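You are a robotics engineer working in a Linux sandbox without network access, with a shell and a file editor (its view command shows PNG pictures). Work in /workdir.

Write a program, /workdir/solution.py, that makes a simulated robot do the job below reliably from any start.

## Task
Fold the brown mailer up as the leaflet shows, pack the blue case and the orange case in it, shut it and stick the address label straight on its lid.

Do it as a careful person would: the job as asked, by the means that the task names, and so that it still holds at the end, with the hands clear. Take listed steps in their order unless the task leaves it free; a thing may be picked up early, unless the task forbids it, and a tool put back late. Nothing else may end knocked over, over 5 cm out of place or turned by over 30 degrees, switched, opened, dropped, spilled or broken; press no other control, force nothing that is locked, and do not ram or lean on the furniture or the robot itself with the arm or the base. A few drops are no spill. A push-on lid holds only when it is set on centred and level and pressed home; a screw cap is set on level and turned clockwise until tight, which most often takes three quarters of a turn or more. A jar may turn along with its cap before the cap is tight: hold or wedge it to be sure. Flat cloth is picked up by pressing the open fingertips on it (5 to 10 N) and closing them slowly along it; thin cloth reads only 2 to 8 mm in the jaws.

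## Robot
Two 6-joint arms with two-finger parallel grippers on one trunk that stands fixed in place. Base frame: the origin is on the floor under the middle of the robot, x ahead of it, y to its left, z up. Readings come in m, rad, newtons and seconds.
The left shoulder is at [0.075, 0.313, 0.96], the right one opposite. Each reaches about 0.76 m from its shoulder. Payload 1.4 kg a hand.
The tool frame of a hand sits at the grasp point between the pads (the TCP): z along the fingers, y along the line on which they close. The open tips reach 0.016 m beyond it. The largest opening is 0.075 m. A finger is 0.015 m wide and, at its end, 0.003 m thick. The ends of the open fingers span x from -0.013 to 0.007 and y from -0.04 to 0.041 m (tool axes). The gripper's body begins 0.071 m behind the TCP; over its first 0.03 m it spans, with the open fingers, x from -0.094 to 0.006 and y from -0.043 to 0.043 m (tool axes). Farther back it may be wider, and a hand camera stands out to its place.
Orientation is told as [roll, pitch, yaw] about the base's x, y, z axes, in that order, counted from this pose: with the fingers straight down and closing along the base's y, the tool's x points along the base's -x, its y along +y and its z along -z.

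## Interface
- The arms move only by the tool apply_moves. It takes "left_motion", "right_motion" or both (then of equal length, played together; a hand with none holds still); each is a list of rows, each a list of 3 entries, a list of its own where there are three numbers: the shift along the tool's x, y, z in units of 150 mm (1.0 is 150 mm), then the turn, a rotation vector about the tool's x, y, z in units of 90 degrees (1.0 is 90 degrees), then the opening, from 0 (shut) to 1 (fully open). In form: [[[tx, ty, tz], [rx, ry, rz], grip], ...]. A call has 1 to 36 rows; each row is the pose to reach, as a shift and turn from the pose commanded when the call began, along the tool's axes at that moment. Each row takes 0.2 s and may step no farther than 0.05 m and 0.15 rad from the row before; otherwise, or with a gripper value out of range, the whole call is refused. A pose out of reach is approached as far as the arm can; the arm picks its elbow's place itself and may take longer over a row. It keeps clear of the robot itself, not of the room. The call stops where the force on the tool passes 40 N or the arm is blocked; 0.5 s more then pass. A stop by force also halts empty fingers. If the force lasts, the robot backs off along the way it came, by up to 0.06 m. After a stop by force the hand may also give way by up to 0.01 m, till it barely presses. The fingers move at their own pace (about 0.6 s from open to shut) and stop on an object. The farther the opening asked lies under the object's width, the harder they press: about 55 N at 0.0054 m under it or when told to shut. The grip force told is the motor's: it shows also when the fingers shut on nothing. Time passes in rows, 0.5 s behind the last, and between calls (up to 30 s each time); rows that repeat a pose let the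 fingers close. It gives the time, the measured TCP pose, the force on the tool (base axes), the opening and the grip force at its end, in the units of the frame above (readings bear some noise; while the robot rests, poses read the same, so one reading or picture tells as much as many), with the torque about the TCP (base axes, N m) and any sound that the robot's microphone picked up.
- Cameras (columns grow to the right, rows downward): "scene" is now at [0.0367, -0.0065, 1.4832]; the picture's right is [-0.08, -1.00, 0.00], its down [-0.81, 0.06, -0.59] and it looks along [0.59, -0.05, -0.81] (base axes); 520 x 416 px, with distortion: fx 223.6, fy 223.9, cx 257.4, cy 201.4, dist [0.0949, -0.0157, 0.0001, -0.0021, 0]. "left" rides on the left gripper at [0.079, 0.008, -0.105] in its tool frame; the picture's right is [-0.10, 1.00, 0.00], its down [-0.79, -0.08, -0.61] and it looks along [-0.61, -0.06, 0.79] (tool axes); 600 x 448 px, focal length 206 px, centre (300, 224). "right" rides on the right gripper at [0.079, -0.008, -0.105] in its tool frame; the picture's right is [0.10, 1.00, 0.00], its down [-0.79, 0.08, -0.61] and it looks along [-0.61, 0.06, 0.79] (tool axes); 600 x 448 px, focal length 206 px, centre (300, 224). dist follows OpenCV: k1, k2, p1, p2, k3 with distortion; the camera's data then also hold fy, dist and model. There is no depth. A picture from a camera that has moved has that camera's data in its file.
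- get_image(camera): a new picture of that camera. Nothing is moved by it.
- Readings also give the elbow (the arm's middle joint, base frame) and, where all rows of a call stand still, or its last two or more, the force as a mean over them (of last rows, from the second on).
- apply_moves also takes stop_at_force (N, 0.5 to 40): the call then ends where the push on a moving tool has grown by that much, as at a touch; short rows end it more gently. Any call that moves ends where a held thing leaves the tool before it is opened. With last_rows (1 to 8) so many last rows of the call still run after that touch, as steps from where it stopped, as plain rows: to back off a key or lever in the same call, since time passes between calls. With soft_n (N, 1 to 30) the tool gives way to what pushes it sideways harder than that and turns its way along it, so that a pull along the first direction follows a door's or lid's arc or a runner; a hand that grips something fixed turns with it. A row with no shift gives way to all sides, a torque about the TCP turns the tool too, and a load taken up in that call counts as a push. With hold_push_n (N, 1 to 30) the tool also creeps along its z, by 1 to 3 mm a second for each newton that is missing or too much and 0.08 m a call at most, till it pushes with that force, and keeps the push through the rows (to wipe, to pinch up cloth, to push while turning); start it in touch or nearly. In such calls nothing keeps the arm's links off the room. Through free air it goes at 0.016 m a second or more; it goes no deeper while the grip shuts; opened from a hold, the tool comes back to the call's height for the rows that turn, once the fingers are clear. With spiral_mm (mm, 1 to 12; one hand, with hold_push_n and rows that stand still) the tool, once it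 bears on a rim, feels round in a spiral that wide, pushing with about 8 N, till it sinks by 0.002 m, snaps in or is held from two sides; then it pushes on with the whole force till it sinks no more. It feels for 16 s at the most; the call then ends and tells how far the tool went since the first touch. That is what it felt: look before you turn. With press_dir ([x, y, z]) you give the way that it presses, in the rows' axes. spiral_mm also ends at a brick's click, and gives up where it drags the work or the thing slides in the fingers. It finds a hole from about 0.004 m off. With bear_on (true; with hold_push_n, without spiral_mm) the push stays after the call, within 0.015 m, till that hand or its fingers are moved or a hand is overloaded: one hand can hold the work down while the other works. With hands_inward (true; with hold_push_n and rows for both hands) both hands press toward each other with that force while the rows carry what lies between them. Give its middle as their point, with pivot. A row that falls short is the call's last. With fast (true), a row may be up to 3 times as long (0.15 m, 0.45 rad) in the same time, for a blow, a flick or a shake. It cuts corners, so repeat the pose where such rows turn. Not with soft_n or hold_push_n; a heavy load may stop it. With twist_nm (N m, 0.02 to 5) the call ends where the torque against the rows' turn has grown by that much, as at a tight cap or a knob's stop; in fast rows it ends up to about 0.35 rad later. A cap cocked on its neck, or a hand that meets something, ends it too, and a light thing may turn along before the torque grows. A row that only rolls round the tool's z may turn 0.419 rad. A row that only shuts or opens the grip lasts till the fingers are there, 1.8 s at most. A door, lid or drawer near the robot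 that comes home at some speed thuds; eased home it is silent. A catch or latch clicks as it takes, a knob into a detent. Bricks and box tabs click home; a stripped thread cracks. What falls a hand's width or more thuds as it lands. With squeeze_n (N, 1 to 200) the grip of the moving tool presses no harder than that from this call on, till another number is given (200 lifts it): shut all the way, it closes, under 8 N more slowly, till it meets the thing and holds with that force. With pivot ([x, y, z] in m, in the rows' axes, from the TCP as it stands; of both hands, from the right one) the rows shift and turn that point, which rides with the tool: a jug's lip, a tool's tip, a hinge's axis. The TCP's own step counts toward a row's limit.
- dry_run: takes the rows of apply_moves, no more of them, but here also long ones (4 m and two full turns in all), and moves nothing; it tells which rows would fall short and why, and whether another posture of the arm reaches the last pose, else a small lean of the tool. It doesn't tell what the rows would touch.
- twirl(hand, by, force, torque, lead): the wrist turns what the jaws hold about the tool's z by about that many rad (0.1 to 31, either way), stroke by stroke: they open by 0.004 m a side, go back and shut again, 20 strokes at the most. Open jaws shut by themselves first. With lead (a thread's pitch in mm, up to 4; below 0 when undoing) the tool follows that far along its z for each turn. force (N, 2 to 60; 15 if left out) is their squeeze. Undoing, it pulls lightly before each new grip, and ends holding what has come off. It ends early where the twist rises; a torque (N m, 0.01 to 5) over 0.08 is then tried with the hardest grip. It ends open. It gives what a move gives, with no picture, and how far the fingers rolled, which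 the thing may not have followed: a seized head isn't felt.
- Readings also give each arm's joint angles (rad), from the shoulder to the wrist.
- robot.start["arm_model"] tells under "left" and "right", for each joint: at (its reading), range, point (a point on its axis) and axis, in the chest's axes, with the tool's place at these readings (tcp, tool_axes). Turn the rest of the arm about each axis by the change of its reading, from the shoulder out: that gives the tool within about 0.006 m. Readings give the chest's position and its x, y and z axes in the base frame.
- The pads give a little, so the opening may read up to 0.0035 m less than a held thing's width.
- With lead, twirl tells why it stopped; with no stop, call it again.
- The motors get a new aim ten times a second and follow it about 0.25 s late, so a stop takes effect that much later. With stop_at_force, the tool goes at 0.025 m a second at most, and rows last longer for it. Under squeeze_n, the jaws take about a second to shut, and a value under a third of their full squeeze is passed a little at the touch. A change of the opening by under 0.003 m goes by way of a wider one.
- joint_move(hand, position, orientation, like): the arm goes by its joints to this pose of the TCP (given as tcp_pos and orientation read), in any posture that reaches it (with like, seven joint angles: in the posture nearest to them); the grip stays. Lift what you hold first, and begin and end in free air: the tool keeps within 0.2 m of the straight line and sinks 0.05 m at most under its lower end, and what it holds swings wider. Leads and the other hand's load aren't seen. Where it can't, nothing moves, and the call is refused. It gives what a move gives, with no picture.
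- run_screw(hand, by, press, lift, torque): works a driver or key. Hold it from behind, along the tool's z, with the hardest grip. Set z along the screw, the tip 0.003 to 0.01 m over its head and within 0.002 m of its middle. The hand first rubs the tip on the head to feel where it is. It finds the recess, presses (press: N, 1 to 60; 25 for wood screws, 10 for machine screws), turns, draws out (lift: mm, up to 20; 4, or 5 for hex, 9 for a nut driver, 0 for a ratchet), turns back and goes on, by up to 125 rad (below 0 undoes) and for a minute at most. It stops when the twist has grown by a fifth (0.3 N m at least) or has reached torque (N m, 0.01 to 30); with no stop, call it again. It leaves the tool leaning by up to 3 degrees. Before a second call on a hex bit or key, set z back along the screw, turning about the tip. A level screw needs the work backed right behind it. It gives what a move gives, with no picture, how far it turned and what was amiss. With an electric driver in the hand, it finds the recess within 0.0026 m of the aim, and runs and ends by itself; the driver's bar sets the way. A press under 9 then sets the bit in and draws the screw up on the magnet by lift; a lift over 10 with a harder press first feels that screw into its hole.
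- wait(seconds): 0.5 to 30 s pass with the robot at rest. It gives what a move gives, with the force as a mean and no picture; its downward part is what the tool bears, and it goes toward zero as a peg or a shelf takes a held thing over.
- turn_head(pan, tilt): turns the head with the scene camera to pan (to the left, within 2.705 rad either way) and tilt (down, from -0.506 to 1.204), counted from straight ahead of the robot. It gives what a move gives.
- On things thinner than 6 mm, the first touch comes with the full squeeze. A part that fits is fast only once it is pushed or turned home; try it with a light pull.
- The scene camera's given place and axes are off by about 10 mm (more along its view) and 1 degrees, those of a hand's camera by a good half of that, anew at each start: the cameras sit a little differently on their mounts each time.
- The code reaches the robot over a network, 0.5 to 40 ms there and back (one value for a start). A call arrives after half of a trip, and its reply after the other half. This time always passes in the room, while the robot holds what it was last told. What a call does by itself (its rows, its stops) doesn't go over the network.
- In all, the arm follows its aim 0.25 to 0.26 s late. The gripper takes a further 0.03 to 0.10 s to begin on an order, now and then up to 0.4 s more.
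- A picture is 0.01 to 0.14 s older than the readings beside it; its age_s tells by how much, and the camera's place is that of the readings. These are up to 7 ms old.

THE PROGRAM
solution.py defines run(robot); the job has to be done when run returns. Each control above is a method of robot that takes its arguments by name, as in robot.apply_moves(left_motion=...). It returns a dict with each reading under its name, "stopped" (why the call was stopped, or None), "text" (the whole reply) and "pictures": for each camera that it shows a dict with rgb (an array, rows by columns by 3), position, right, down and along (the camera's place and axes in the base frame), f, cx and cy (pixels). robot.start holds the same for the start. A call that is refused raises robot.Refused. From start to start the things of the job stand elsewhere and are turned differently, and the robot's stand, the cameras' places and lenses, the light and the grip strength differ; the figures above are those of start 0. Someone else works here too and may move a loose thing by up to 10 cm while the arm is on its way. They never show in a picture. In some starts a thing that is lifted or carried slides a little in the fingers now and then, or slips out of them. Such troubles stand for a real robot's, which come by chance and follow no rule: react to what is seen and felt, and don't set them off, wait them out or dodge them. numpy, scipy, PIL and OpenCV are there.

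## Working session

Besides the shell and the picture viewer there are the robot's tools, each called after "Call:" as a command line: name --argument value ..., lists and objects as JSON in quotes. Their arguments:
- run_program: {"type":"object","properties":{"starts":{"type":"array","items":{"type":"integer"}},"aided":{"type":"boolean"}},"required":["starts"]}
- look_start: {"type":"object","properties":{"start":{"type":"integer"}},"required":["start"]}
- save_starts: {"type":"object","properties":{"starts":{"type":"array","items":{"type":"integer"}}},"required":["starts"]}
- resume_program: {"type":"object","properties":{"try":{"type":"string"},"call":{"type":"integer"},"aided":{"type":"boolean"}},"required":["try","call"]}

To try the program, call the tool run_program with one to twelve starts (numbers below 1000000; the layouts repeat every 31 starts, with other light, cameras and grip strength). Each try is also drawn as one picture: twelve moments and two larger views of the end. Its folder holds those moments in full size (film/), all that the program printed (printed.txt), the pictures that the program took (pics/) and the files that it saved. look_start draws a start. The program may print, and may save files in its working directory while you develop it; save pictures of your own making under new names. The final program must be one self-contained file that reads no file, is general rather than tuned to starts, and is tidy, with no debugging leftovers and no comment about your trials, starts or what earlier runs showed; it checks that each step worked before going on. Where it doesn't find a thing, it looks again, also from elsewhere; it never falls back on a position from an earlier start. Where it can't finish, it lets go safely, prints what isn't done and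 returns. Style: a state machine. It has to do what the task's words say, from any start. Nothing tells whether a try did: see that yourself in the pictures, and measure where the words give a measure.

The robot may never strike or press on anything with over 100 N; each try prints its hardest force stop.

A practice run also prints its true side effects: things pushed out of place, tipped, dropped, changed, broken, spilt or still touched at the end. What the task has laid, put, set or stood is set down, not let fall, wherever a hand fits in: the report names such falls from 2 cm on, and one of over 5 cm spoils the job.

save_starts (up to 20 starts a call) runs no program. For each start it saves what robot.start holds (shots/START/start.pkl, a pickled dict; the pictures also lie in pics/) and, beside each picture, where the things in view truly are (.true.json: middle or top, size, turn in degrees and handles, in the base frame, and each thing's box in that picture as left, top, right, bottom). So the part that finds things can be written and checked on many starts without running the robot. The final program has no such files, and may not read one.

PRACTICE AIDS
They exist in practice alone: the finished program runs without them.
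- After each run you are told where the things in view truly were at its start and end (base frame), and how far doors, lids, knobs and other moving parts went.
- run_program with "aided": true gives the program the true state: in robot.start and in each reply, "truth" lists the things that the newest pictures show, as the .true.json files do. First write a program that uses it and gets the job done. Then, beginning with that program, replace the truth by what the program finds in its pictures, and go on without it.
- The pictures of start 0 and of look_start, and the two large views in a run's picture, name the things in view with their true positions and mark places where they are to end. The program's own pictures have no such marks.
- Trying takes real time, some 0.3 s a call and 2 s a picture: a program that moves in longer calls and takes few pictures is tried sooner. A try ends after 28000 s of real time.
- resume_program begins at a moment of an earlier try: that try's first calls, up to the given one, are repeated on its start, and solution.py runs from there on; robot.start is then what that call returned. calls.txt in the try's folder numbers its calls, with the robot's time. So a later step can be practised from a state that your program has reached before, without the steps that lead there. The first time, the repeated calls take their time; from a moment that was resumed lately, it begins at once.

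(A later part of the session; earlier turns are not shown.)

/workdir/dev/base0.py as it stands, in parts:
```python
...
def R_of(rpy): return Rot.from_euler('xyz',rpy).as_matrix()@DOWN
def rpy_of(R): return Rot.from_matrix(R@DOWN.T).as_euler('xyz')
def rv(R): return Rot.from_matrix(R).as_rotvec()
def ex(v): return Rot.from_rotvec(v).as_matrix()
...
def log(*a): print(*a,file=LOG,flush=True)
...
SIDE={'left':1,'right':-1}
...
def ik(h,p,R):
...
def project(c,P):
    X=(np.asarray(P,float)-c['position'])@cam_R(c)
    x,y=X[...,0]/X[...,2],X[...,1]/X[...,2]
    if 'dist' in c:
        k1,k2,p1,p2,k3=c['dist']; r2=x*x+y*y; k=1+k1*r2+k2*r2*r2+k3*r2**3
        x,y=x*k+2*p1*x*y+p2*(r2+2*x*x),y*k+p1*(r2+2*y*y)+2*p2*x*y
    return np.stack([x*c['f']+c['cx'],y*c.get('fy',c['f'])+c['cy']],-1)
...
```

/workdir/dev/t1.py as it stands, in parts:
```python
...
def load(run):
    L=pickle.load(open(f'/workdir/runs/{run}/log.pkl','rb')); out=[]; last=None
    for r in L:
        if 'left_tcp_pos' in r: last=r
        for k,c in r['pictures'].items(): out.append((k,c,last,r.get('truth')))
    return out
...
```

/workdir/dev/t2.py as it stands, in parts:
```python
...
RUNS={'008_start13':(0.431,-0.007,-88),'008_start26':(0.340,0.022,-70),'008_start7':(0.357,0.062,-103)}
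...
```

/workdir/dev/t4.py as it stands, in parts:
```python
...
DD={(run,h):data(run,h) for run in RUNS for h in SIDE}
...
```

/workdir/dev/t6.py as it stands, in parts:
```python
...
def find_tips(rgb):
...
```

View /workdir/my/a.png

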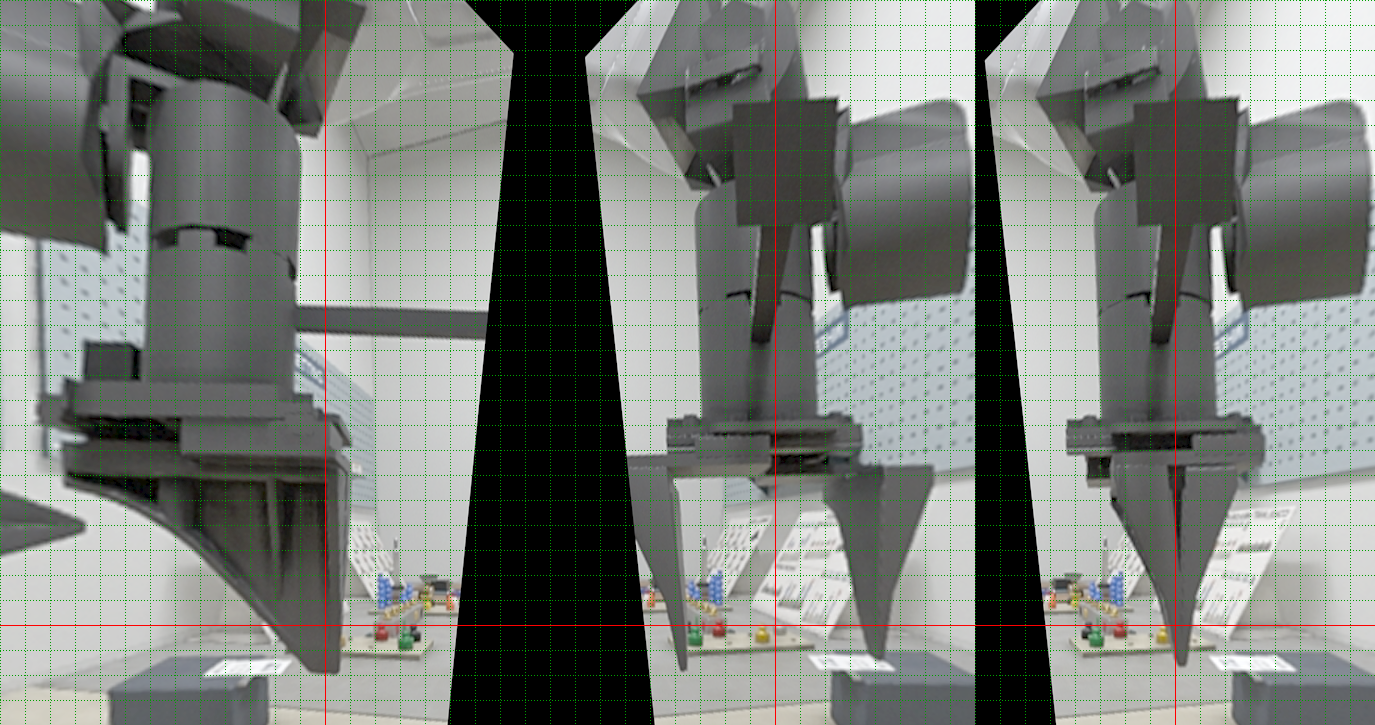

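```bash
cd /workdir/dev; cat > t8.py <<'EOF'
from t3 import *
import re
for run in RUNS:
    rows={'left':[],'right':[]}
    for l in open(f'/workdir/runs/{run}/printed.txt'):
        m=re.match(r'(\w+) cmd \[(.*?)\] err \[(.*?)\] rot \[(.*?)\]',l)
        if m: rows[m[1]].append([np.array(m[i].split(),float) for i in(2,3,4)])
    L=[r for r in pickle.load(open(f'/workdir/runs/{run}/log.pkl','rb')) if 'left_tcp_pos' in r]
    for h in SIDE:
        E=[];Q=[]
        for p,e,ro in rows[h]:
            r=min(L,key=lambda r:np.linalg.norm(r[h+'_tcp_pos']-(p+e))); R=R_of(r[h+'_orientation'])
            qm=ik(h,p+e,R); qc=ik(h,p,ex(-ro)@R); E.append(qm-qc); Q.append(qc)
        E=np.array(E)[1:]; dq=np.diff(Q,axis=0); out=[]
        for j in range(6):
            s=np.sign(dq[:,j]); u=abs(dq[:,j])>0.04; A=np.c_[s,s*0+1][u]; x=np.linalg.lstsq(A,E[u,j],rcond=None)[0]
            out.append('%5.1f %5.1f %4.1f'%(x[0]*1e3,x[1]*1e3,(E[u,j]-A@x).std()*1e3))
        print(run,h.ljust(5),' | '.join(out))
EOF
python3 t8.py
cat > t9.py <<'EOF'
from t6 import *
from t4 import *
TIP=np.array([[0.005,-0.039,0.016],[0.005,0.039,0.016]])
for run in RUNS:
  for h in SIDE:
    P=[(c,r) for k,c,r,_ in load(run) if k==h and r[h+'_finger_gap']>0.07]
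    T=np.median([t for t in (find_tips(c['rgb']) for c,r in P) if t is not None],0)
    c,r=P[0]; R=R_of(r[h+'_orientation']); p=np.array(r[h+'_tcp_pos'])
    x=least_squares(lambda x:(project(c,(TIP+x)@R.T+p)-T).ravel(),np.zeros(3))
    D=DD[run,h]; E=np.array([pt+Rt@x.x-p for q,p,R,pt,Rt,r in D])*1000
    print(run,h,'tp',(x.x*1000).round(1),x.fun.round(1),'true tcp - read: mean',E.mean(0).round(1),'std',E.std(0).round(1))
    if run=='008_start13' and h=='left':
        for (q,p,R,pt,Rt,r),e in zip(D,E): print(q.round(2),p.round(2),rpy_of(R).round(1),e.round(1),np.degrees(rv(Rt@R.T)).round(1))
EOF
python3 t9.py
```

```text
008_start13 left   -1.1  -0.2  2.7 |  -4.9  -0.0  9.4 |  -4.2   1.5 12.4 |  -0.5  -0.3 11.0 |  -4.2   1.4  2.6 |  -4.7   0.4  3.0
008_start13 right  -2.2   1.8  2.1 |  -7.9   0.8  5.2 |  -6.8  -0.7  7.5 |  -4.3   1.8  5.0 |  -5.1   0.3  2.3 |  -4.9   1.0  2.5
008_start26 left   -2.8   1.7  2.7 |  -7.6  -1.5  4.9 |  -5.8   3.8  6.8 |  -4.3  -3.0  5.0 |  -4.2   0.8  3.5 |  -5.9   0.6  3.7
008_start26 right  -3.1   0.1  2.5 |  -8.0   0.0  6.0 |  -8.7   0.7  9.1 |  -6.0  -0.6  5.6 |  -4.7  -0.5  2.5 |  -3.5   2.3  3.8
008_start7 left   -3.2   0.5  3.1 |  -7.5   0.2  3.2 |  -5.5   1.8  5.9 |  -7.2   0.4  4.4 |  -3.7   1.5  3.6 |  -4.3   0.1  3.4
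008_start7 right  -2.2   1.4  2.6 |  -7.6  -0.5  4.9 |  -6.6   1.9  9.5 |  -3.0  -2.2  6.1 |  -5.3  -0.2  2.8 |  -4.7   1.3  3.7
008_start13 left tp [ 2.6  4.7 -1.9] [-0.  -0.2  0.   0.2] true tcp - read: mean [-6.3 -5.2  6.7] std [2.5 3.8 3.9]
[0.57 0.7  1.45 0.81 1.7  0.47] [0.42 0.07 0.83] [ 0.  -0.2 -0.1] [-5.7 -8.3  3.9] [-3.6 -2.7  1.5]
[0.67 0.61 1.41 0.93 1.63 0.51] [0.39 0.03 0.88] [-0.  -0.2 -0.2] [ -5.6 -10.3   3.5] [-3.6 -2.3  1.5]
[0.68 0.85 1.01 1.28 1.52 0.33] [0.38 0.01 0.88] [-0.   0.  -0.3] [-4.7 -9.5  0. ] [-3.4 -2.4  2. ]
[0.65 0.7  1.24 0.78 1.63 0.29] [ 0.46 -0.    0.89] [-0.1 -0.4 -0.3] [-7.7 -7.6  5.5] [-4.  -2.3  0.6]
[0.48 0.6  1.72 0.13 1.21 0.1 ] [0.47 0.01 0.85] [-0.4 -0.7 -0.4] [-8.9 -1.2 10.7] [-3.  -2.9 -0.1]
[ 0.62  0.77  1.32  0.63  1.43 -0.5 ] [ 0.47 -0.    0.85] [ 0.1 -0.4 -1.2] [-5.9 -3.7  6.2] [-3.5 -2.4  1.1]
[ 0.33  0.72  1.42  0.83  1.02 -0.75] [0.46 0.1  0.84] [-0.3 -0.5 -1.1] [-14.    2.1  -4.6] [-1.7 -1.8  1.4]
[ 0.39  0.48  1.6   0.83  1.04 -0.37] [0.4  0.08 0.9 ] [-0.4 -0.4 -0.7] [-3.6 -3.6  5.6] [-2.5 -3.2  1.3]
[0.42 0.84 1.03 1.08 1.4  0.6 ] [0.47 0.06 0.88] [-0.2 -0.1  0.2] [-3.6 -5.3  5.9] [-2.8 -2.9  1.5]
[0.23 0.74 1.56 0.42 1.02 0.52] [0.49 0.09 0.83] [-0.7 -0.1  0.2] [-7.3  0.1 11.5] [-1.9 -3.2  0.9]
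[0.19 0.94 1.2  0.9  0.92 1.08] [0.5  0.08 0.85] [-0.4  0.5  0.7] [-5.8  0.4  8.2] [-1.7 -3.7  1.2]
[0.48 0.68 1.5  0.79 1.49 1.15] [0.43 0.05 0.84] [-0.2 -0.   0.7] [-3.7 -7.3  6.9] [-3.2 -3.1  1.5]
[0.48 0.43 1.86 0.56 1.44 1.12] [0.39 0.06 0.85] [-0.3 -0.   0.6] [-4.5 -6.   9.8] [-3.4 -3.   1.2]
[0.69 0.46 1.88 0.36 1.77 1.46] [0.4  0.   0.85] [-0.4 -0.2  0.9] [-7.4 -8.2 10.2] [-4.  -2.4  0.8]
[0.67 0.47 1.64 0.4  1.73 1.04] [ 0.45 -0.02  0.91] [-0.5 -0.4  0.5] [-9.8 -8.7  9.2] [-3.7 -2.6  0.3]
[0.69 0.46 1.86 0.36 1.77 1.46] [0.41 0.   0.85] [-0.4 -0.2  0.9] [-7.3 -7.3 10.2] [-4.1 -2.4  0.8]
[0.48 0.43 1.88 0.56 1.44 1.12] [0.38 0.06 0.85] [-0.3 -0.   0.6] [-4.8 -6.6  9.5] [-3.4 -3.   1.2]
[0.48 0.66 1.5  0.8  1.49 1.15] [0.43 0.05 0.84] [-0.2 -0.   0.7] [-4.2 -7.9  7.2] [-3.1 -3.2  1.4]
[0.19 0.93 1.21 0.89 0.92 1.09] [0.5  0.08 0.85] [-0.4  0.5  0.8] [-5.5  1.   8.4] [-1.7 -3.7  1.3]
008_start13 right tp [-2.1  5.7 12.2] [ 0.  -0.3 -0.   0.3] true tcp - read: mean [-0.3  1.1  0.6] std [0.9 1.6 1.3]
008_start26 left tp [ 4.   3.6 -2.5] [ 0.   0.2 -0.  -0.2] true tcp - read: mean [-1.2  1.3  0. ] std [1.6 1.3 1. ]
008_start26 right tp [  2.4  -3.2 -10.1] [-0.1  0.9  0.1 -1. ] true tcp - read: mean [-2.7  5.7  2.8] std [1.4 1.5 2. ]
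008_start7 left tp [  5.8   5.2 -11.2] [ 0.   0.1 -0.  -0.1] true tcp - read: mean [-2.8 -0.1  1.5] std [1.2 2.1 1. ]
008_start7 right tp [ 13.2  -5.3 -19.9] [-0.  0.  0. -0.] true tcp - read: mean [-2.5  5.6  1.1] std [1.5 1.8 1.6]
```

```bash
cd /workdir; ls; ls dev runs my; cat dev/base0.py; cat solution.py | tail -80
```

```text
dev
my
pics
runs
shots
solution.py
start0
dev:
base0.py
kin0.py
show.py
t1.py
t2.py
t3.py
t4.py
t5.py
t6.py
t7.py
t8.py
t9.py

my:
a.png
b.png
fit_008_start13.pkl
fit_008_start26.pkl
fit_008_start7.pkl
mosaic.png
scenes0.png
scenes1.png
scenes2.png
scenes3.png

runs:
002_start1
004_start13
005_start21
006_start21
007_start13
008_start13
008_start26
008_start7
009_start26
import numpy as np, cv2, pickle, json, time
from scipy.spatial.transform import Rotation as Rot
np.set_printoptions(precision=4,suppress=True,linewidth=200)
DOWN=np.diag([-1.,1.,-1.])
def R_of(rpy): return Rot.from_euler('xyz',rpy).as_matrix()@DOWN
def rpy_of(R): return Rot.from_matrix(R@DOWN.T).as_euler('xyz')
def rv(R): return Rot.from_matrix(R).as_rotvec()
def ex(v): return Rot.from_rotvec(v).as_matrix()
LOG=open('log.txt','a') if __name__!='base0' else None
def log(*a): print(*a,file=LOG,flush=True)
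class Bot:
    def __init__(s,robot):
        s.r=robot; s.last=robot.start
        s.p={h:np.array(s.last[h+'_tcp_pos'],float) for h in('left','right')}
        s.R={h:R_of(s.last[h+'_orientation']) for h in('left','right')}
        s.g={h:1.0 for h in s.p}
        s.log=[]
    def rows(s,h,p,R,g,n):
        dp=s.R[h].T@(np.array(p)-s.p[h]); dr=rv(s.R[h].T@R)
        return [[list(map(float,dp*k/n/0.15)),list(map(float,dr*k/n/(np.pi/2))),float(g)] for k in range(1,n+1)]
    def go(s,v=0.04,hold=0,kw={},**T):
        n=1
        for h,(p,R,g) in T.items():
            n=max(n,int(np.ceil(np.linalg.norm(np.array(p)-s.p[h])/v)),int(np.ceil(np.linalg.norm(rv(s.R[h].T@R))/0.14)))
        a={}
        for h,(p,R,g) in T.items():
            rows=s.rows(h,p,R,g,n); a[h+'_motion']=rows+[rows[-1]]*hold
        s.last=s.r.apply_moves(**a,**kw)
        for h,(p,R,g) in T.items():
            s.p[h]=np.array(p,float); s.R[h]=R; s.g[h]=g
            log(h,'cmd',s.p[h],'err',np.array(s.last[h+'_tcp_pos'])-s.p[h],'rot',rv(R_of(s.last[h+'_orientation'])@R.T),'F',s.last[h+'_wrist_force'],s.last['stopped'])
        for l in s.last['text'].split('\n'):
            if 'reach' in l or 'sound' in l or 'heard' in l: log(l)
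        s.log.append(s.last)
        return s.last
    def pic(s,c):
        r=s.r.get_image(camera=c); s.log.append(r); return r['pictures'][c]
    def save(s):
        pickle.dump(s.log,open('log.pkl','wb'))
def Rx(a): c,s=np.cos(a),np.sin(a); return np.array([[1,0,0],[0,c,-s],[0,s,c]])
def Ry(a): c,s=np.cos(a),np.sin(a); return np.array([[c,0,s],[0,1,0],[-s,0,c]])
def Rz(a): c,s=np.cos(a),np.sin(a); return np.array([[c,-s,0],[s,c,0],[0,0,1]])
SIDE={'left':1,'right':-1}
QLO=np.array([-2.583,-1.536,0.035,-1.536,0.035,-2.059]); QHI=np.array([3.019,2.059,3.054,1.536,3.107,2.059])
L1=0.264; L2=np.hypot(0.245,0.06); B2=np.arctan2(0.06,0.245)
def ik(h,p,R):
    s=SIDE[h]; W=np.array(p)-R@[0.044,0,0.1663]-[0.06,0.3*s,0.96]
    t=np.arctan2(W[1],W[0]); M=Rz(-t)@R@DOWN
    phi,al,ga=Rot.from_matrix(M).as_euler('YXZ')
    r=np.hypot(W[0],W[1])-0.02+0.074*np.sin(phi); z=W[2]+0.074*np.cos(phi)
    d=np.hypot(r,z); c=(d*d-L1*L1-L2*L2)/(2*L1*L2)
    if abs(c)>1: return None
    e=np.arccos(c); q2=np.arctan2(r,z)-np.arctan2(L2*np.sin(e),L1+L2*np.cos(e)); q3=e+B2
    return np.array([-s*t,q2,q3,phi-q2-q3+np.pi,np.pi/2+s*al,s*ga])
def ok(h,p,R,m=0.03):
    q=ik(h,p,R)
    return q is not None and (q>QLO+m).all() and (q<QHI-m).all() and q[2]>B2+0.25
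def cam_R(c): return np.array([c['right'],c['down'],c['along']],float).T
def cam_K(c): return np.array([[c['f'],0,c['cx']],[0,c.get('fy',c['f']),c['cy']],[0,0,1.]])
def project(c,P):
    X=(np.asarray(P,float)-c['position'])@cam_R(c)
    x,y=X[...,0]/X[...,2],X[...,1]/X[...,2]
    if 'dist' in c:
        k1,k2,p1,p2,k3=c['dist']; r2=x*x+y*y; k=1+k1*r2+k2*r2*r2+k3*r2**3
        x,y=x*k+2*p1*x*y+p2*(r2+2*x*x),y*k+p1*(r2+2*y*y)+2*p2*x*y
    return np.stack([x*c['f']+c['cx'],y*c.get('fy',c['f'])+c['cy']],-1)
def on_plane(c,uv,z):
    uv=np.asarray(uv,float).reshape(-1,1,2)
    n=cv2.undistortPoints(uv,cam_K(c),np.array(c.get('dist',np.zeros(5)),float)).reshape(-1,2)
    d=np.c_[n,np.ones(len(n))]@cam_R(c).T
    return c['position']+d*((z-c['position'][2])/d[:,2])[:,None]
def ortho(c,x0,x1,y0,y1,z,res):
    X,Y=np.meshgrid(np.arange(x1,x0,-res),np.arange(y1,y0,-res),indexing='ij')
    uv=project(c,np.stack([X,Y,np.full_like(X,z)],-1)).astype(np.float32)
    return cv2.remap(c['rgb'],uv[...,0],uv[...,1],cv2.INTER_CUBIC)
def angles(r):
    o={}
    for t in r.get('truth',[]):
        if 'now' in t and 'mailer' in t['name']: o[''.join(w[0] for w in t['name'].split()[2:])]=t['now']
        if t['name']=='brown mailer': o['m']=(t['centre'],t['yaw'],t['tilt'])
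    return o
    def go(s,v=0.04,hold=0,kw={},**T):
        n=1
        for h,(p,R,g) in T.items():
            n=max(n,int(np.ceil(np.linalg.norm(np.array(p)-s.p[h])/v)),int(np.ceil(np.linalg.norm(rv(s.R[h].T@R))/0.14)))
        a={}
        for h,(p,R,g) in T.items():
            rows=s.rows(h,p,R,g,n); a[h+'_motion']=rows+[rows[-1]]*hold
        s.last=s.r.apply_moves(**a,**kw)
        for h,(p,R,g) in T.items():
            s.p[h]=np.array(p,float); s.R[h]=R; s.g[h]=g
            log(h,'cmd',s.p[h],'err',np.array(s.last[h+'_tcp_pos'])-s.p[h],'rot',rv(R_of(s.last[h+'_orientation'])@R.T),'F',s.last[h+'_wrist_force'],s.last['stopped'])
        for l in s.last['text'].split('\n'):
            if 'reach' in l or 'sound' in l or 'heard' in l: log(l)
        s.log.append(s.last)
        return s.last
    def pic(s,c):
        r=s.r.get_image(camera=c); s.log.append(r); return r['pictures'][c]
    def save(s):
        pickle.dump(s.log,open('log.pkl','wb'))
def Rx(a): c,s=np.cos(a),np.sin(a); return np.array([[1,0,0],[0,c,-s],[0,s,c]])
def Ry(a): c,s=np.cos(a),np.sin(a); return np.array([[c,0,s],[0,1,0],[-s,0,c]])
def Rz(a): c,s=np.cos(a),np.sin(a); return np.array([[c,-s,0],[s,c,0],[0,0,1]])
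SIDE={'left':1,'right':-1}
QLO=np.array([-2.583,-1.536,0.035,-1.536,0.035,-2.059]); QHI=np.array([3.019,2.059,3.054,1.536,3.107,2.059])
L1=0.264; L2=np.hypot(0.245,0.06); B2=np.arctan2(0.06,0.245)
def ik(h,p,R):
    s=SIDE[h]; W=np.array(p)-R@[0.044,0,0.1663]-[0.06,0.3*s,0.96]
    t=np.arctan2(W[1],W[0]); M=Rz(-t)@R@DOWN
    phi,al,ga=Rot.from_matrix(M).as_euler('YXZ')
    r=np.hypot(W[0],W[1])-0.02+0.074*np.sin(phi); z=W[2]+0.074*np.cos(phi)
    d=np.hypot(r,z); c=(d*d-L1*L1-L2*L2)/(2*L1*L2)
    if abs(c)>1: return None
    e=np.arccos(c); q2=np.arctan2(r,z)-np.arctan2(L2*np.sin(e),L1+L2*np.cos(e)); q3=e+B2
    return np.array([-s*t,q2,q3,phi-q2-q3+np.pi,np.pi/2+s*al,s*ga])
def ok(h,p,R,m=0.03):
    q=ik(h,p,R)
    return q is not None and (q>QLO+m).all() and (q<QHI-m).all() and q[2]>B2+0.25
def cam_R(c): return np.array([c['right'],c['down'],c['along']],float).T
def cam_K(c): return np.array([[c['f'],0,c['cx']],[0,c.get('fy',c['f']),c['cy']],[0,0,1.]])
def project(c,P):
    X=(np.asarray(P,float)-c['position'])@cam_R(c)
    x,y=X[...,0]/X[...,2],X[...,1]/X[...,2]
    if 'dist' in c:
        k1,k2,p1,p2,k3=c['dist']; r2=x*x+y*y; k=1+k1*r2+k2*r2*r2+k3*r2**3
        x,y=x*k+2*p1*x*y+p2*(r2+2*x*x),y*k+p1*(r2+2*y*y)+2*p2*x*y
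    return np.stack([x*c['f']+c['cx'],y*c.get('fy',c['f'])+c['cy']],-1)
def on_plane(c,uv,z):
    uv=np.asarray(uv,float).reshape(-1,1,2)
    n=cv2.undistortPoints(uv,cam_K(c),np.array(c.get('dist',np.zeros(5)),float)).reshape(-1,2)
    d=np.c_[n,np.ones(len(n))]@cam_R(c).T
    return c['position']+d*((z-c['position'][2])/d[:,2])[:,None]
def ortho(c,x0,x1,y0,y1,z,res):
    X,Y=np.meshgrid(np.arange(x1,x0,-res),np.arange(y1,y0,-res),indexing='ij')
    uv=project(c,np.stack([X,Y,np.full_like(X,z)],-1)).astype(np.float32)
    return cv2.remap(c['rgb'],uv[...,0],uv[...,1],cv2.INTER_CUBIC)
def angles(r):
    o={}
    for t in r.get('truth',[]):
        if 'now' in t and 'mailer' in t['name']: o[''.join(w[0] for w in t['name'].split()[2:])]=t['now']
        if t['name']=='brown mailer': o['m']=(t['centre'],t['yaw'],t['tilt'])
    return o
def run(robot):
    b=Bot(robot)
    b.go(left=([0.3,0.42,1.0],R_of([0,0,0]),1),right=([0.3,-0.42,1.0],R_of([0,0,0]),1))
    b.pic('scene')
    z=np.array([0,-1,-0.0]); x=np.array([-1,0,0.]); RL=np.array([x,np.cross(z,x),z]).T
    RL=Rz(0.3)@RL
    pr=np.array([0.33,-0.06,0.9])
    cam=pr+[0,0,0.03]-RL[:,2]*0.2+RL[:,0]*0.02
    pl=cam-RL@[0.079,0.008,-0.105]
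    log(ok('left',pl,RL),ik('left',pl,RL))
    b.go(left=(pl-RL[:,2]*0.03,RL,0))
    b.go(right=(pr,R_of([0,0,0.3]),1))
    b.go(left=(pl,RL,0)); b.pic('left')
    b.go(right=(pr,R_of([0,0,0.3]),0),hold=4); b.pic('left')
    b.go(right=(pr,R_of([0,0,0.3-0.7]),1),hold=1); b.pic('left')
    b.go(right=(pr,R_of([0,0,0.3-1.57]),1),hold=1); b.pic('left'); b.pic('scene')
    b.go(right=(pr,R_of([0,0,0.3-1.57]),0),hold=4); b.pic('left')
    r=robot.dry_run(left_motion=[[[0,0,0.05*k/0.15],[0,0,0],0] for k in range(1,4)]); log(r['text'])
    b.save()
```

```bash
cd /workdir; cat dev/t2.py; cat dev/t3.py; cat dev/t6.py; cat dev/show.py; cat dev/t1.py
```

```text
from t1 import *
from scipy.ndimage import map_coordinates, gaussian_filter1d
half=[(0,-93.5),(8,-97),(12,-104),(80,-104),(80,-102.5),(100,-101),(124.3,-87),(124.3,-57),(124.3,-51.2),(138.5,-51.2),(138.5,-47),(198.3,-44),(198.3,-9),(201,-9),(201,9),(198.3,9),(198.3,44),(138.5,47),(138.5,51.2),(124.3,51.2),(124.3,57),(124.3,87),(100,101),(80,102.5),(72,107),(80,108),(90,113.5),(105,128.5),(117,147),(117,176.5),(72,193),(67.3,200),(67.3,225),(64.5,237),(57,245),(45,248),(0,248)]
def samples(half,step=3):
    poly=np.array(half+[(-x,y) for x,y in half[-2:0:-1]],float); P=[];N=[]
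    for a,b in zip(poly,np.roll(poly,-1,0)):
        L=np.linalg.norm(b-a); n=int((L-2)/step)
        for k in range(n):
            P.append(a+(b-a)*(1+(L-2)*(k+.5)/n)/L); N.append([(b-a)[1]/L,-(b-a)[0]/L])
    return np.array(P)/1000,np.array(N)
def moved(c,x,centre):
    Q=ex(x[3:]); d=dict(c); d['position']=Q@(c['position']-centre)+centre+x[:3]
    for k in('right','down','along'): d[k]=Q@c[k]
    return d
def fit(c,m,half,ranges=(24,18,12,8,5,3,3,2)):
    P,N=samples(half); M=Rz(np.radians(m[2])); o=np.array([m[0],m[1],0.74])
    P=np.c_[P,np.zeros(len(P))]@M.T+o; N=np.c_[N,np.zeros(len(N))]@M.T; T=np.cross([0,0,1],N)
    im=np.log(c['rgb'].astype(np.float32)+8); ch=np.clip(im[...,0]-im[...,2],-1,1.0); lum=im[...,1]
    c=dict(c); c['position']=np.array(c['position']); tot=np.zeros(6)
    for rg in ranges:
        facing=np.sum(N*(c['position']-P),1)>0
        Q=P+np.outer(np.where(facing,0.0008,0.003),[0,0,1])
        z=(Q-c['position'])@c['along']; u=project(c,Q); t=project(c,Q+T*1e-3)-u; n=np.c_[t[:,1],-t[:,0]]; n/=np.linalg.norm(n,axis=1)[:,None]
        n*=np.sign(np.sum(n*(project(c,Q+N*1e-3)-u),1))[:,None]
        s=np.arange(-rg-4,rg+4.01,0.5); U=u[:,None]+n[:,None]*s[None,:,None]
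        h,w=ch.shape; ins=(z>0.03)&(u[:,0]>3)&(u[:,0]<w-4)&(u[:,1]>3)&(u[:,1]<h-4)
        pr=cv2.remap(ch,U[...,0].astype(np.float32),U[...,1].astype(np.float32),cv2.INTER_LINEAR,borderMode=cv2.BORDER_REPLICATE)
        pl=cv2.remap(lum,U[...,0].astype(np.float32),U[...,1].astype(np.float32),cv2.INTER_LINEAR,borderMode=cv2.BORDER_REPLICATE)
        g=-gaussian_filter1d(pr,2.4,order=1)*2; 
        good=(np.roll(pl,6,1)>4.3)&(np.roll(pl,-7,1)>4.3)&(np.roll(pr,6,1)<0.9)
        g=(g*good)[:,8:-8]; ss=s[8:-8]; k=np.clip(np.argmax(g*np.exp(-.5*(ss/rg/1.5)**2),1),1,len(ss)-2); i=np.arange(len(k))
        a,b,cc=g[i,k-1],g[i,k],g[i,k+1]; d=ss[k]+0.5*np.clip((a-cc)/(2*(a-2*b+cc)-1e-9),-1,1)
        use=ins&(b>0.03)
        J=np.stack([np.sum((project(moved(c,np.eye(6)[j]*1e-5,o),Q)-u)*n,1)/1e-5 for j in range(6)],1)[use]; d=d[use]; x=np.zeros(6)
        pri=np.diag(1/np.array([.01]*3+[.05]*3)**2)*(10 if rg>6 else 0.3)
        for it in range(8):
            r=d-J@x; sc=max(rg/3*0.8**it,0.6); wt=1/(1+(r/sc)**2)**2/sc**2
            x=np.linalg.solve(J.T@(J*wt[:,None])+pri,J.T@(wt*d))
        c=moved(c,x,o)
    return c,np.mean(abs(r)<1),np.sum(abs(r)<1),np.median(abs(r))
def morth2(c,m,res=0.0005):
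    X,Y=np.meshgrid(np.arange(-0.21,0.21,res)+res/2,np.arange(0.26,-0.12,-res))
    a=np.radians(m[2]); W=np.stack([m[0]+np.cos(a)*X-np.sin(a)*Y,m[1]+np.sin(a)*X+np.cos(a)*Y,np.full_like(X,0.743)],-1)
    uv=project(c,W).astype(np.float32); im=cv2.remap(c['rgb'][...,::-1],uv[...,0],uv[...,1],cv2.INTER_CUBIC).astype(np.float32)
    D=np.linalg.norm(W-c['position'],axis=-1); hgt=c['position'][2]-0.743
    dark=cv2.dilate(cv2.erode((im[...,1]<75).astype(np.uint8),np.ones((5,5))),np.ones((25,25)))
    return im,(1-dark)*(hgt/D**2)**6*(((W-c['position'])@c['along'])>0.03)
RUNS={'008_start13':(0.431,-0.007,-88),'008_start26':(0.340,0.022,-70),'008_start7':(0.357,0.062,-103)}
if __name__=='__main__':
    S=0;Wt=0
    for run,m in RUNS.items():
        out=[]
        for i,(k,c,r,_) in enumerate(load(run)):
            c2,fr,n,md=fit(c,m,half); out.append((k,c,c2,r,fr,n,md))
            if k!='scene' and fr>0.7 and n>120:
                im,w=morth2(c2,m); S=S+im*w[...,None]; Wt=Wt+w
        print(run,[(k[0],round(fr,2),int(n)) for k,_,_,_,fr,n,md in out if fr<0.75])
        pickle.dump(out,open(f'/workdir/my/fit_{run}.pkl','wb'))
    im=S/(Wt[...,None]+1e-9); im=((im+im[:,::-1])/2).clip(0,255).astype(np.uint8); cv2.imwrite('/workdir/my/mosaic.png',im)
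    im=cv2.resize(im[:,400:],None,fx=2,fy=2,interpolation=cv2.INTER_CUBIC)
    px=lambda x,y:(int(round((x+10)*4)),int(round((260-y)*4+0.5)))
    for v in range(0,210,10): cv2.line(im,px(v,260),px(v,257),(0,0,0)); cv2.line(im,px(v,-120),px(v,-117),(0,0,0))
    for x,y in half: cv2.circle(im,px(x,y),2,(255,0,0),-1)
    cv2.imwrite('/workdir/my/a.png',im)
from t2 import *
from scipy.optimize import least_squares
def fk(h,q,flex=None):
    s=SIDE[h]; R=Rz(-s*q[0]); p=np.array([0.06,0.3*s,0.96])+R@[0.02,0,0]; ax=[(-s*np.array([0,0,1.]),np.array([0.06,0.3*s,0.96]))]
    ax.append((R[:,1],p)); R=R@Ry(q[1]); p=p+R@[0,0,0.264]
    ax.append((R[:,1],p)); R=R@Ry(q[2]-np.pi/2); p=p+R@[0.245,0,0.06]
    ax.append((R[:,1],p)); R=R@Ry(q[3]-np.pi/2); p=p+R@[0,0,-0.074]
    ax.append((s*R[:,0],p)); R=R@Rx(s*(q[4]-np.pi/2)); ax.append((s*R[:,2],p)); R=R@Rz(s*q[5])@DOWN
    return p+R@[0.044,0,0.1663],R,ax
def data(run,h):
    D=[]
    for k,c,c2,r,fr,n,md in pickle.load(open(f'/workdir/my/fit_{run}.pkl','rb')):
        if k==h and fr>0.8 and n>130:
            p,R=np.array(r[h+'_tcp_pos']),R_of(r[h+'_orientation'])
            q=ik(h,p,R); Rc=R.T@cam_R(c); pc=R.T@(c['position']-p)
            Rt=cam_R(c2)@Rc.T; pt=c2['position']-Rt@pc
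            D.append((q,p,R,pt,Rt,r))
    return D
if __name__=='__main__':
  for run in RUNS:
    for k,c,c2,r,fr,n,md in pickle.load(open(f'/workdir/my/fit_{run}.pkl','rb')):
        if k=='scene': print('scene',fr,n,project(c,[*RUNS[run][:2],0.743])-project(c2,[*RUNS[run][:2],0.743]))
    for h in SIDE:
        D=data(run,h)
        if run=='008_start13':
            for q,p,R,pt,Rt,r in D: print(q.round(2),((pt-p)*1000).round(1),np.degrees(rv(R.T@Rt)).round(1))
        def res(x):
            o=[]
            for q,p,R,pt,Rt,r in D:
                pp,RR,_=fk(h,q+x[:6]); pp=pp+RR@x[6:9]; RR=RR@ex(x[9:12])
                o+=[(pp-pt)*1000,np.degrees(rv(RR@Rt.T))*2]
            return np.r_[np.concatenate(o),x[:6]/0.1,x[6:9]/0.01,x[9:12]/0.02]
        x=least_squares(res,np.zeros(12)).x; r=res(x)[:-12].reshape(-1,6)
        print(run,h,len(D),np.degrees(x[:6]).round(1),(x[6:9]*1000).round(1),np.degrees(x[9:]).round(1),'rms',r[:,:3].std(0).round(1),(r[:,3:].std(0)/2).round(2))
from t3 import *
def find_tips(rgb):
    g=rgb.astype(np.float32).mean(2)
    top=150; roi=g[top:250,190:410]
    dark=np.percentile(roi,5); bright=np.percentile(roi[:60],60)
    mask=(roi<dark+0.42*(bright-dark)).astype(np.uint8)
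    mask=cv2.morphologyEx(mask,cv2.MORPH_OPEN,np.ones((3,3),np.uint8))
    n,lab=cv2.connectedComponents(mask); tips=[]
    for lo,hi in ((15,80),(145,205)):
        ids=lab[-1,lo:hi]; ids=ids[ids>0]
        if not len(ids): return None
        ys,xs=np.nonzero(lab==np.bincount(ids).argmax()); y0=ys.min(); x0=int(round(xs[ys<=y0+1].mean()))+190; y0+=top
        if y0<top+8: return None
        patch=g[y0-6:y0+7,x0-11:x0+12]
        bg=np.r_[patch[1:4,5:-5].ravel(),patch[3:8,3:6].ravel(),patch[3:8,-6:-3].ravel()]
        fg=np.percentile(g[y0+6:y0+12,x0-5:x0+6],25)
        if bg.std()>0.1*(np.median(bg)-fg): return None
        a=np.clip((np.median(bg)-patch)/(np.median(bg)-fg),-0.2,1)[:,4:-4]; w=a.sum(1)
        k=np.argmax(w>2.0); v=k-1+(2.0-w[k-1])/(w[k]-w[k-1])
        a2=np.clip(a-0.15,0,1); cx=(a2*np.arange(-7,8)).sum(1)/(a2.sum(1)+1e-9)
        tips.append([x0+np.interp(v+2,np.arange(13),cx),y0-6+v])
    return np.array(tips)
if __name__=='__main__':
    for run in RUNS:
        for h in SIDE:
            T=[find_tips(c['rgb']) for k,c,r,_ in load(run) if k==h and r[h+'_finger_gap']>0.07]
            print(run,h,[t.ravel().round(1).tolist() for t in T if t is not None])
    for h in SIDE:
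        A=[];B=[]
        for s in range(31):
            d=pickle.load(open(f'/workdir/shots/{s}/start.pkl','rb')); c=d['pictures'][h]; R=R_of(d[h+'_orientation']); p=np.array(d[h+'_tcp_pos'])
            B.append(np.r_[R.T@(c['position']-p),Rot.from_matrix(R.T@cam_R(c)).as_rotvec()])
            t=find_tips(c['rgb'])
            if t is None: continue
            c2=dict(c,position=R.T@(c['position']-p),right=R.T@c['right'],down=R.T@c['down'],along=R.T@c['along'])
            A.append(on_plane(c2,t,0.016)[:,:2].ravel())
        print(h,len(A),np.mean(A,0),np.std(A,0),np.mean(B,0),np.std(B,0))
import sys,glob,cv2,numpy as np,os
# usage: show.py runprefix [names...|last N] ; hand pictures turned upright
d=sorted(glob.glob(f'/workdir/runs/{int(sys.argv[1]):03d}_*'))[0]
fs=sorted(glob.glob(d+'/pics/*.png'))
a=sys.argv[2:]
if a[0]=='last': fs=fs[-int(a[1]):]
elif a[0]=='film': fs=sorted(glob.glob(d+'/film/*.png'))
else: fs=[f for n in a for f in fs if int(os.path.basename(f).split('_')[0])==int(n)]
ims=[]
for f in fs:
    im=cv2.imread(f)
    if 'scene' in f or 'film' in f:
        h,w=im.shape[:2]; im=cv2.resize(im[int(h*.27):int(h*.27)+int(w*.44*448/600),int(w*.28):int(w*.72)],(600,448),interpolation=cv2.INTER_CUBIC)
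    else: im=cv2.rotate(im,cv2.ROTATE_180)
    cv2.putText(im,os.path.basename(f)[:-4],(3,18),0,0.6,(0,255,0),2); ims.append(im)
n=2 if len(ims) in(2,4) else min(3,len(ims))
while len(ims)%n: ims.append(ims[0]*0)
o=np.vstack([np.hstack(ims[i:i+n]) for i in range(0,len(ims),n)])
if o.shape[1]>1500: o=cv2.resize(o,None,fx=0.8,fy=0.8,interpolation=cv2.INTER_AREA)
cv2.imwrite('/workdir/my/a.png',o)
import sys; sys.path.insert(0,'/workdir/dev')
from base0 import *
def load(run):
    L=pickle.load(open(f'/workdir/runs/{run}/log.pkl','rb')); out=[]; last=None
    for r in L:
        if 'left_tcp_pos' in r: last=r
        for k,c in r['pictures'].items(): out.append((k,c,last,r.get('truth')))
    return out
def true_pose(truths):
    T={}
    for tr in truths:
        for t in tr or []: T[t['name'][13:]]=t if t['name'].startswith('brown') else T.get(t['name'][13:])
    return T
def morth(c,m,x0,x1,y0,y1,res):
    X,Y=np.meshgrid(np.arange(x0,x1,res),np.arange(y1,y0,-res))
    a=np.radians(m[2]); W=np.stack([m[0]+np.cos(a)*X-np.sin(a)*Y,m[1]+np.sin(a)*X+np.cos(a)*Y,np.full_like(X,0.743)],-1)
    uv=project(c,W).astype(np.float32); return cv2.remap(c['rgb'][...,::-1],uv[...,0],uv[...,1],cv2.INTER_CUBIC)
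if __name__=='__main__':
    P=load('008_start13')
    o=[cv2.putText(morth(c,(0.431,-0.007,-88),-0.23,0.23,-0.14,0.28,0.002),str(i)+k[0],(3,18),0,0.6,(0,255,0),2) for i,(k,c,_,_) in enumerate(P)][:42]
    cv2.imwrite('/workdir/my/a.png',np.vstack([np.hstack(o[i:i+7]) for i in range(0,42,7)]))
```

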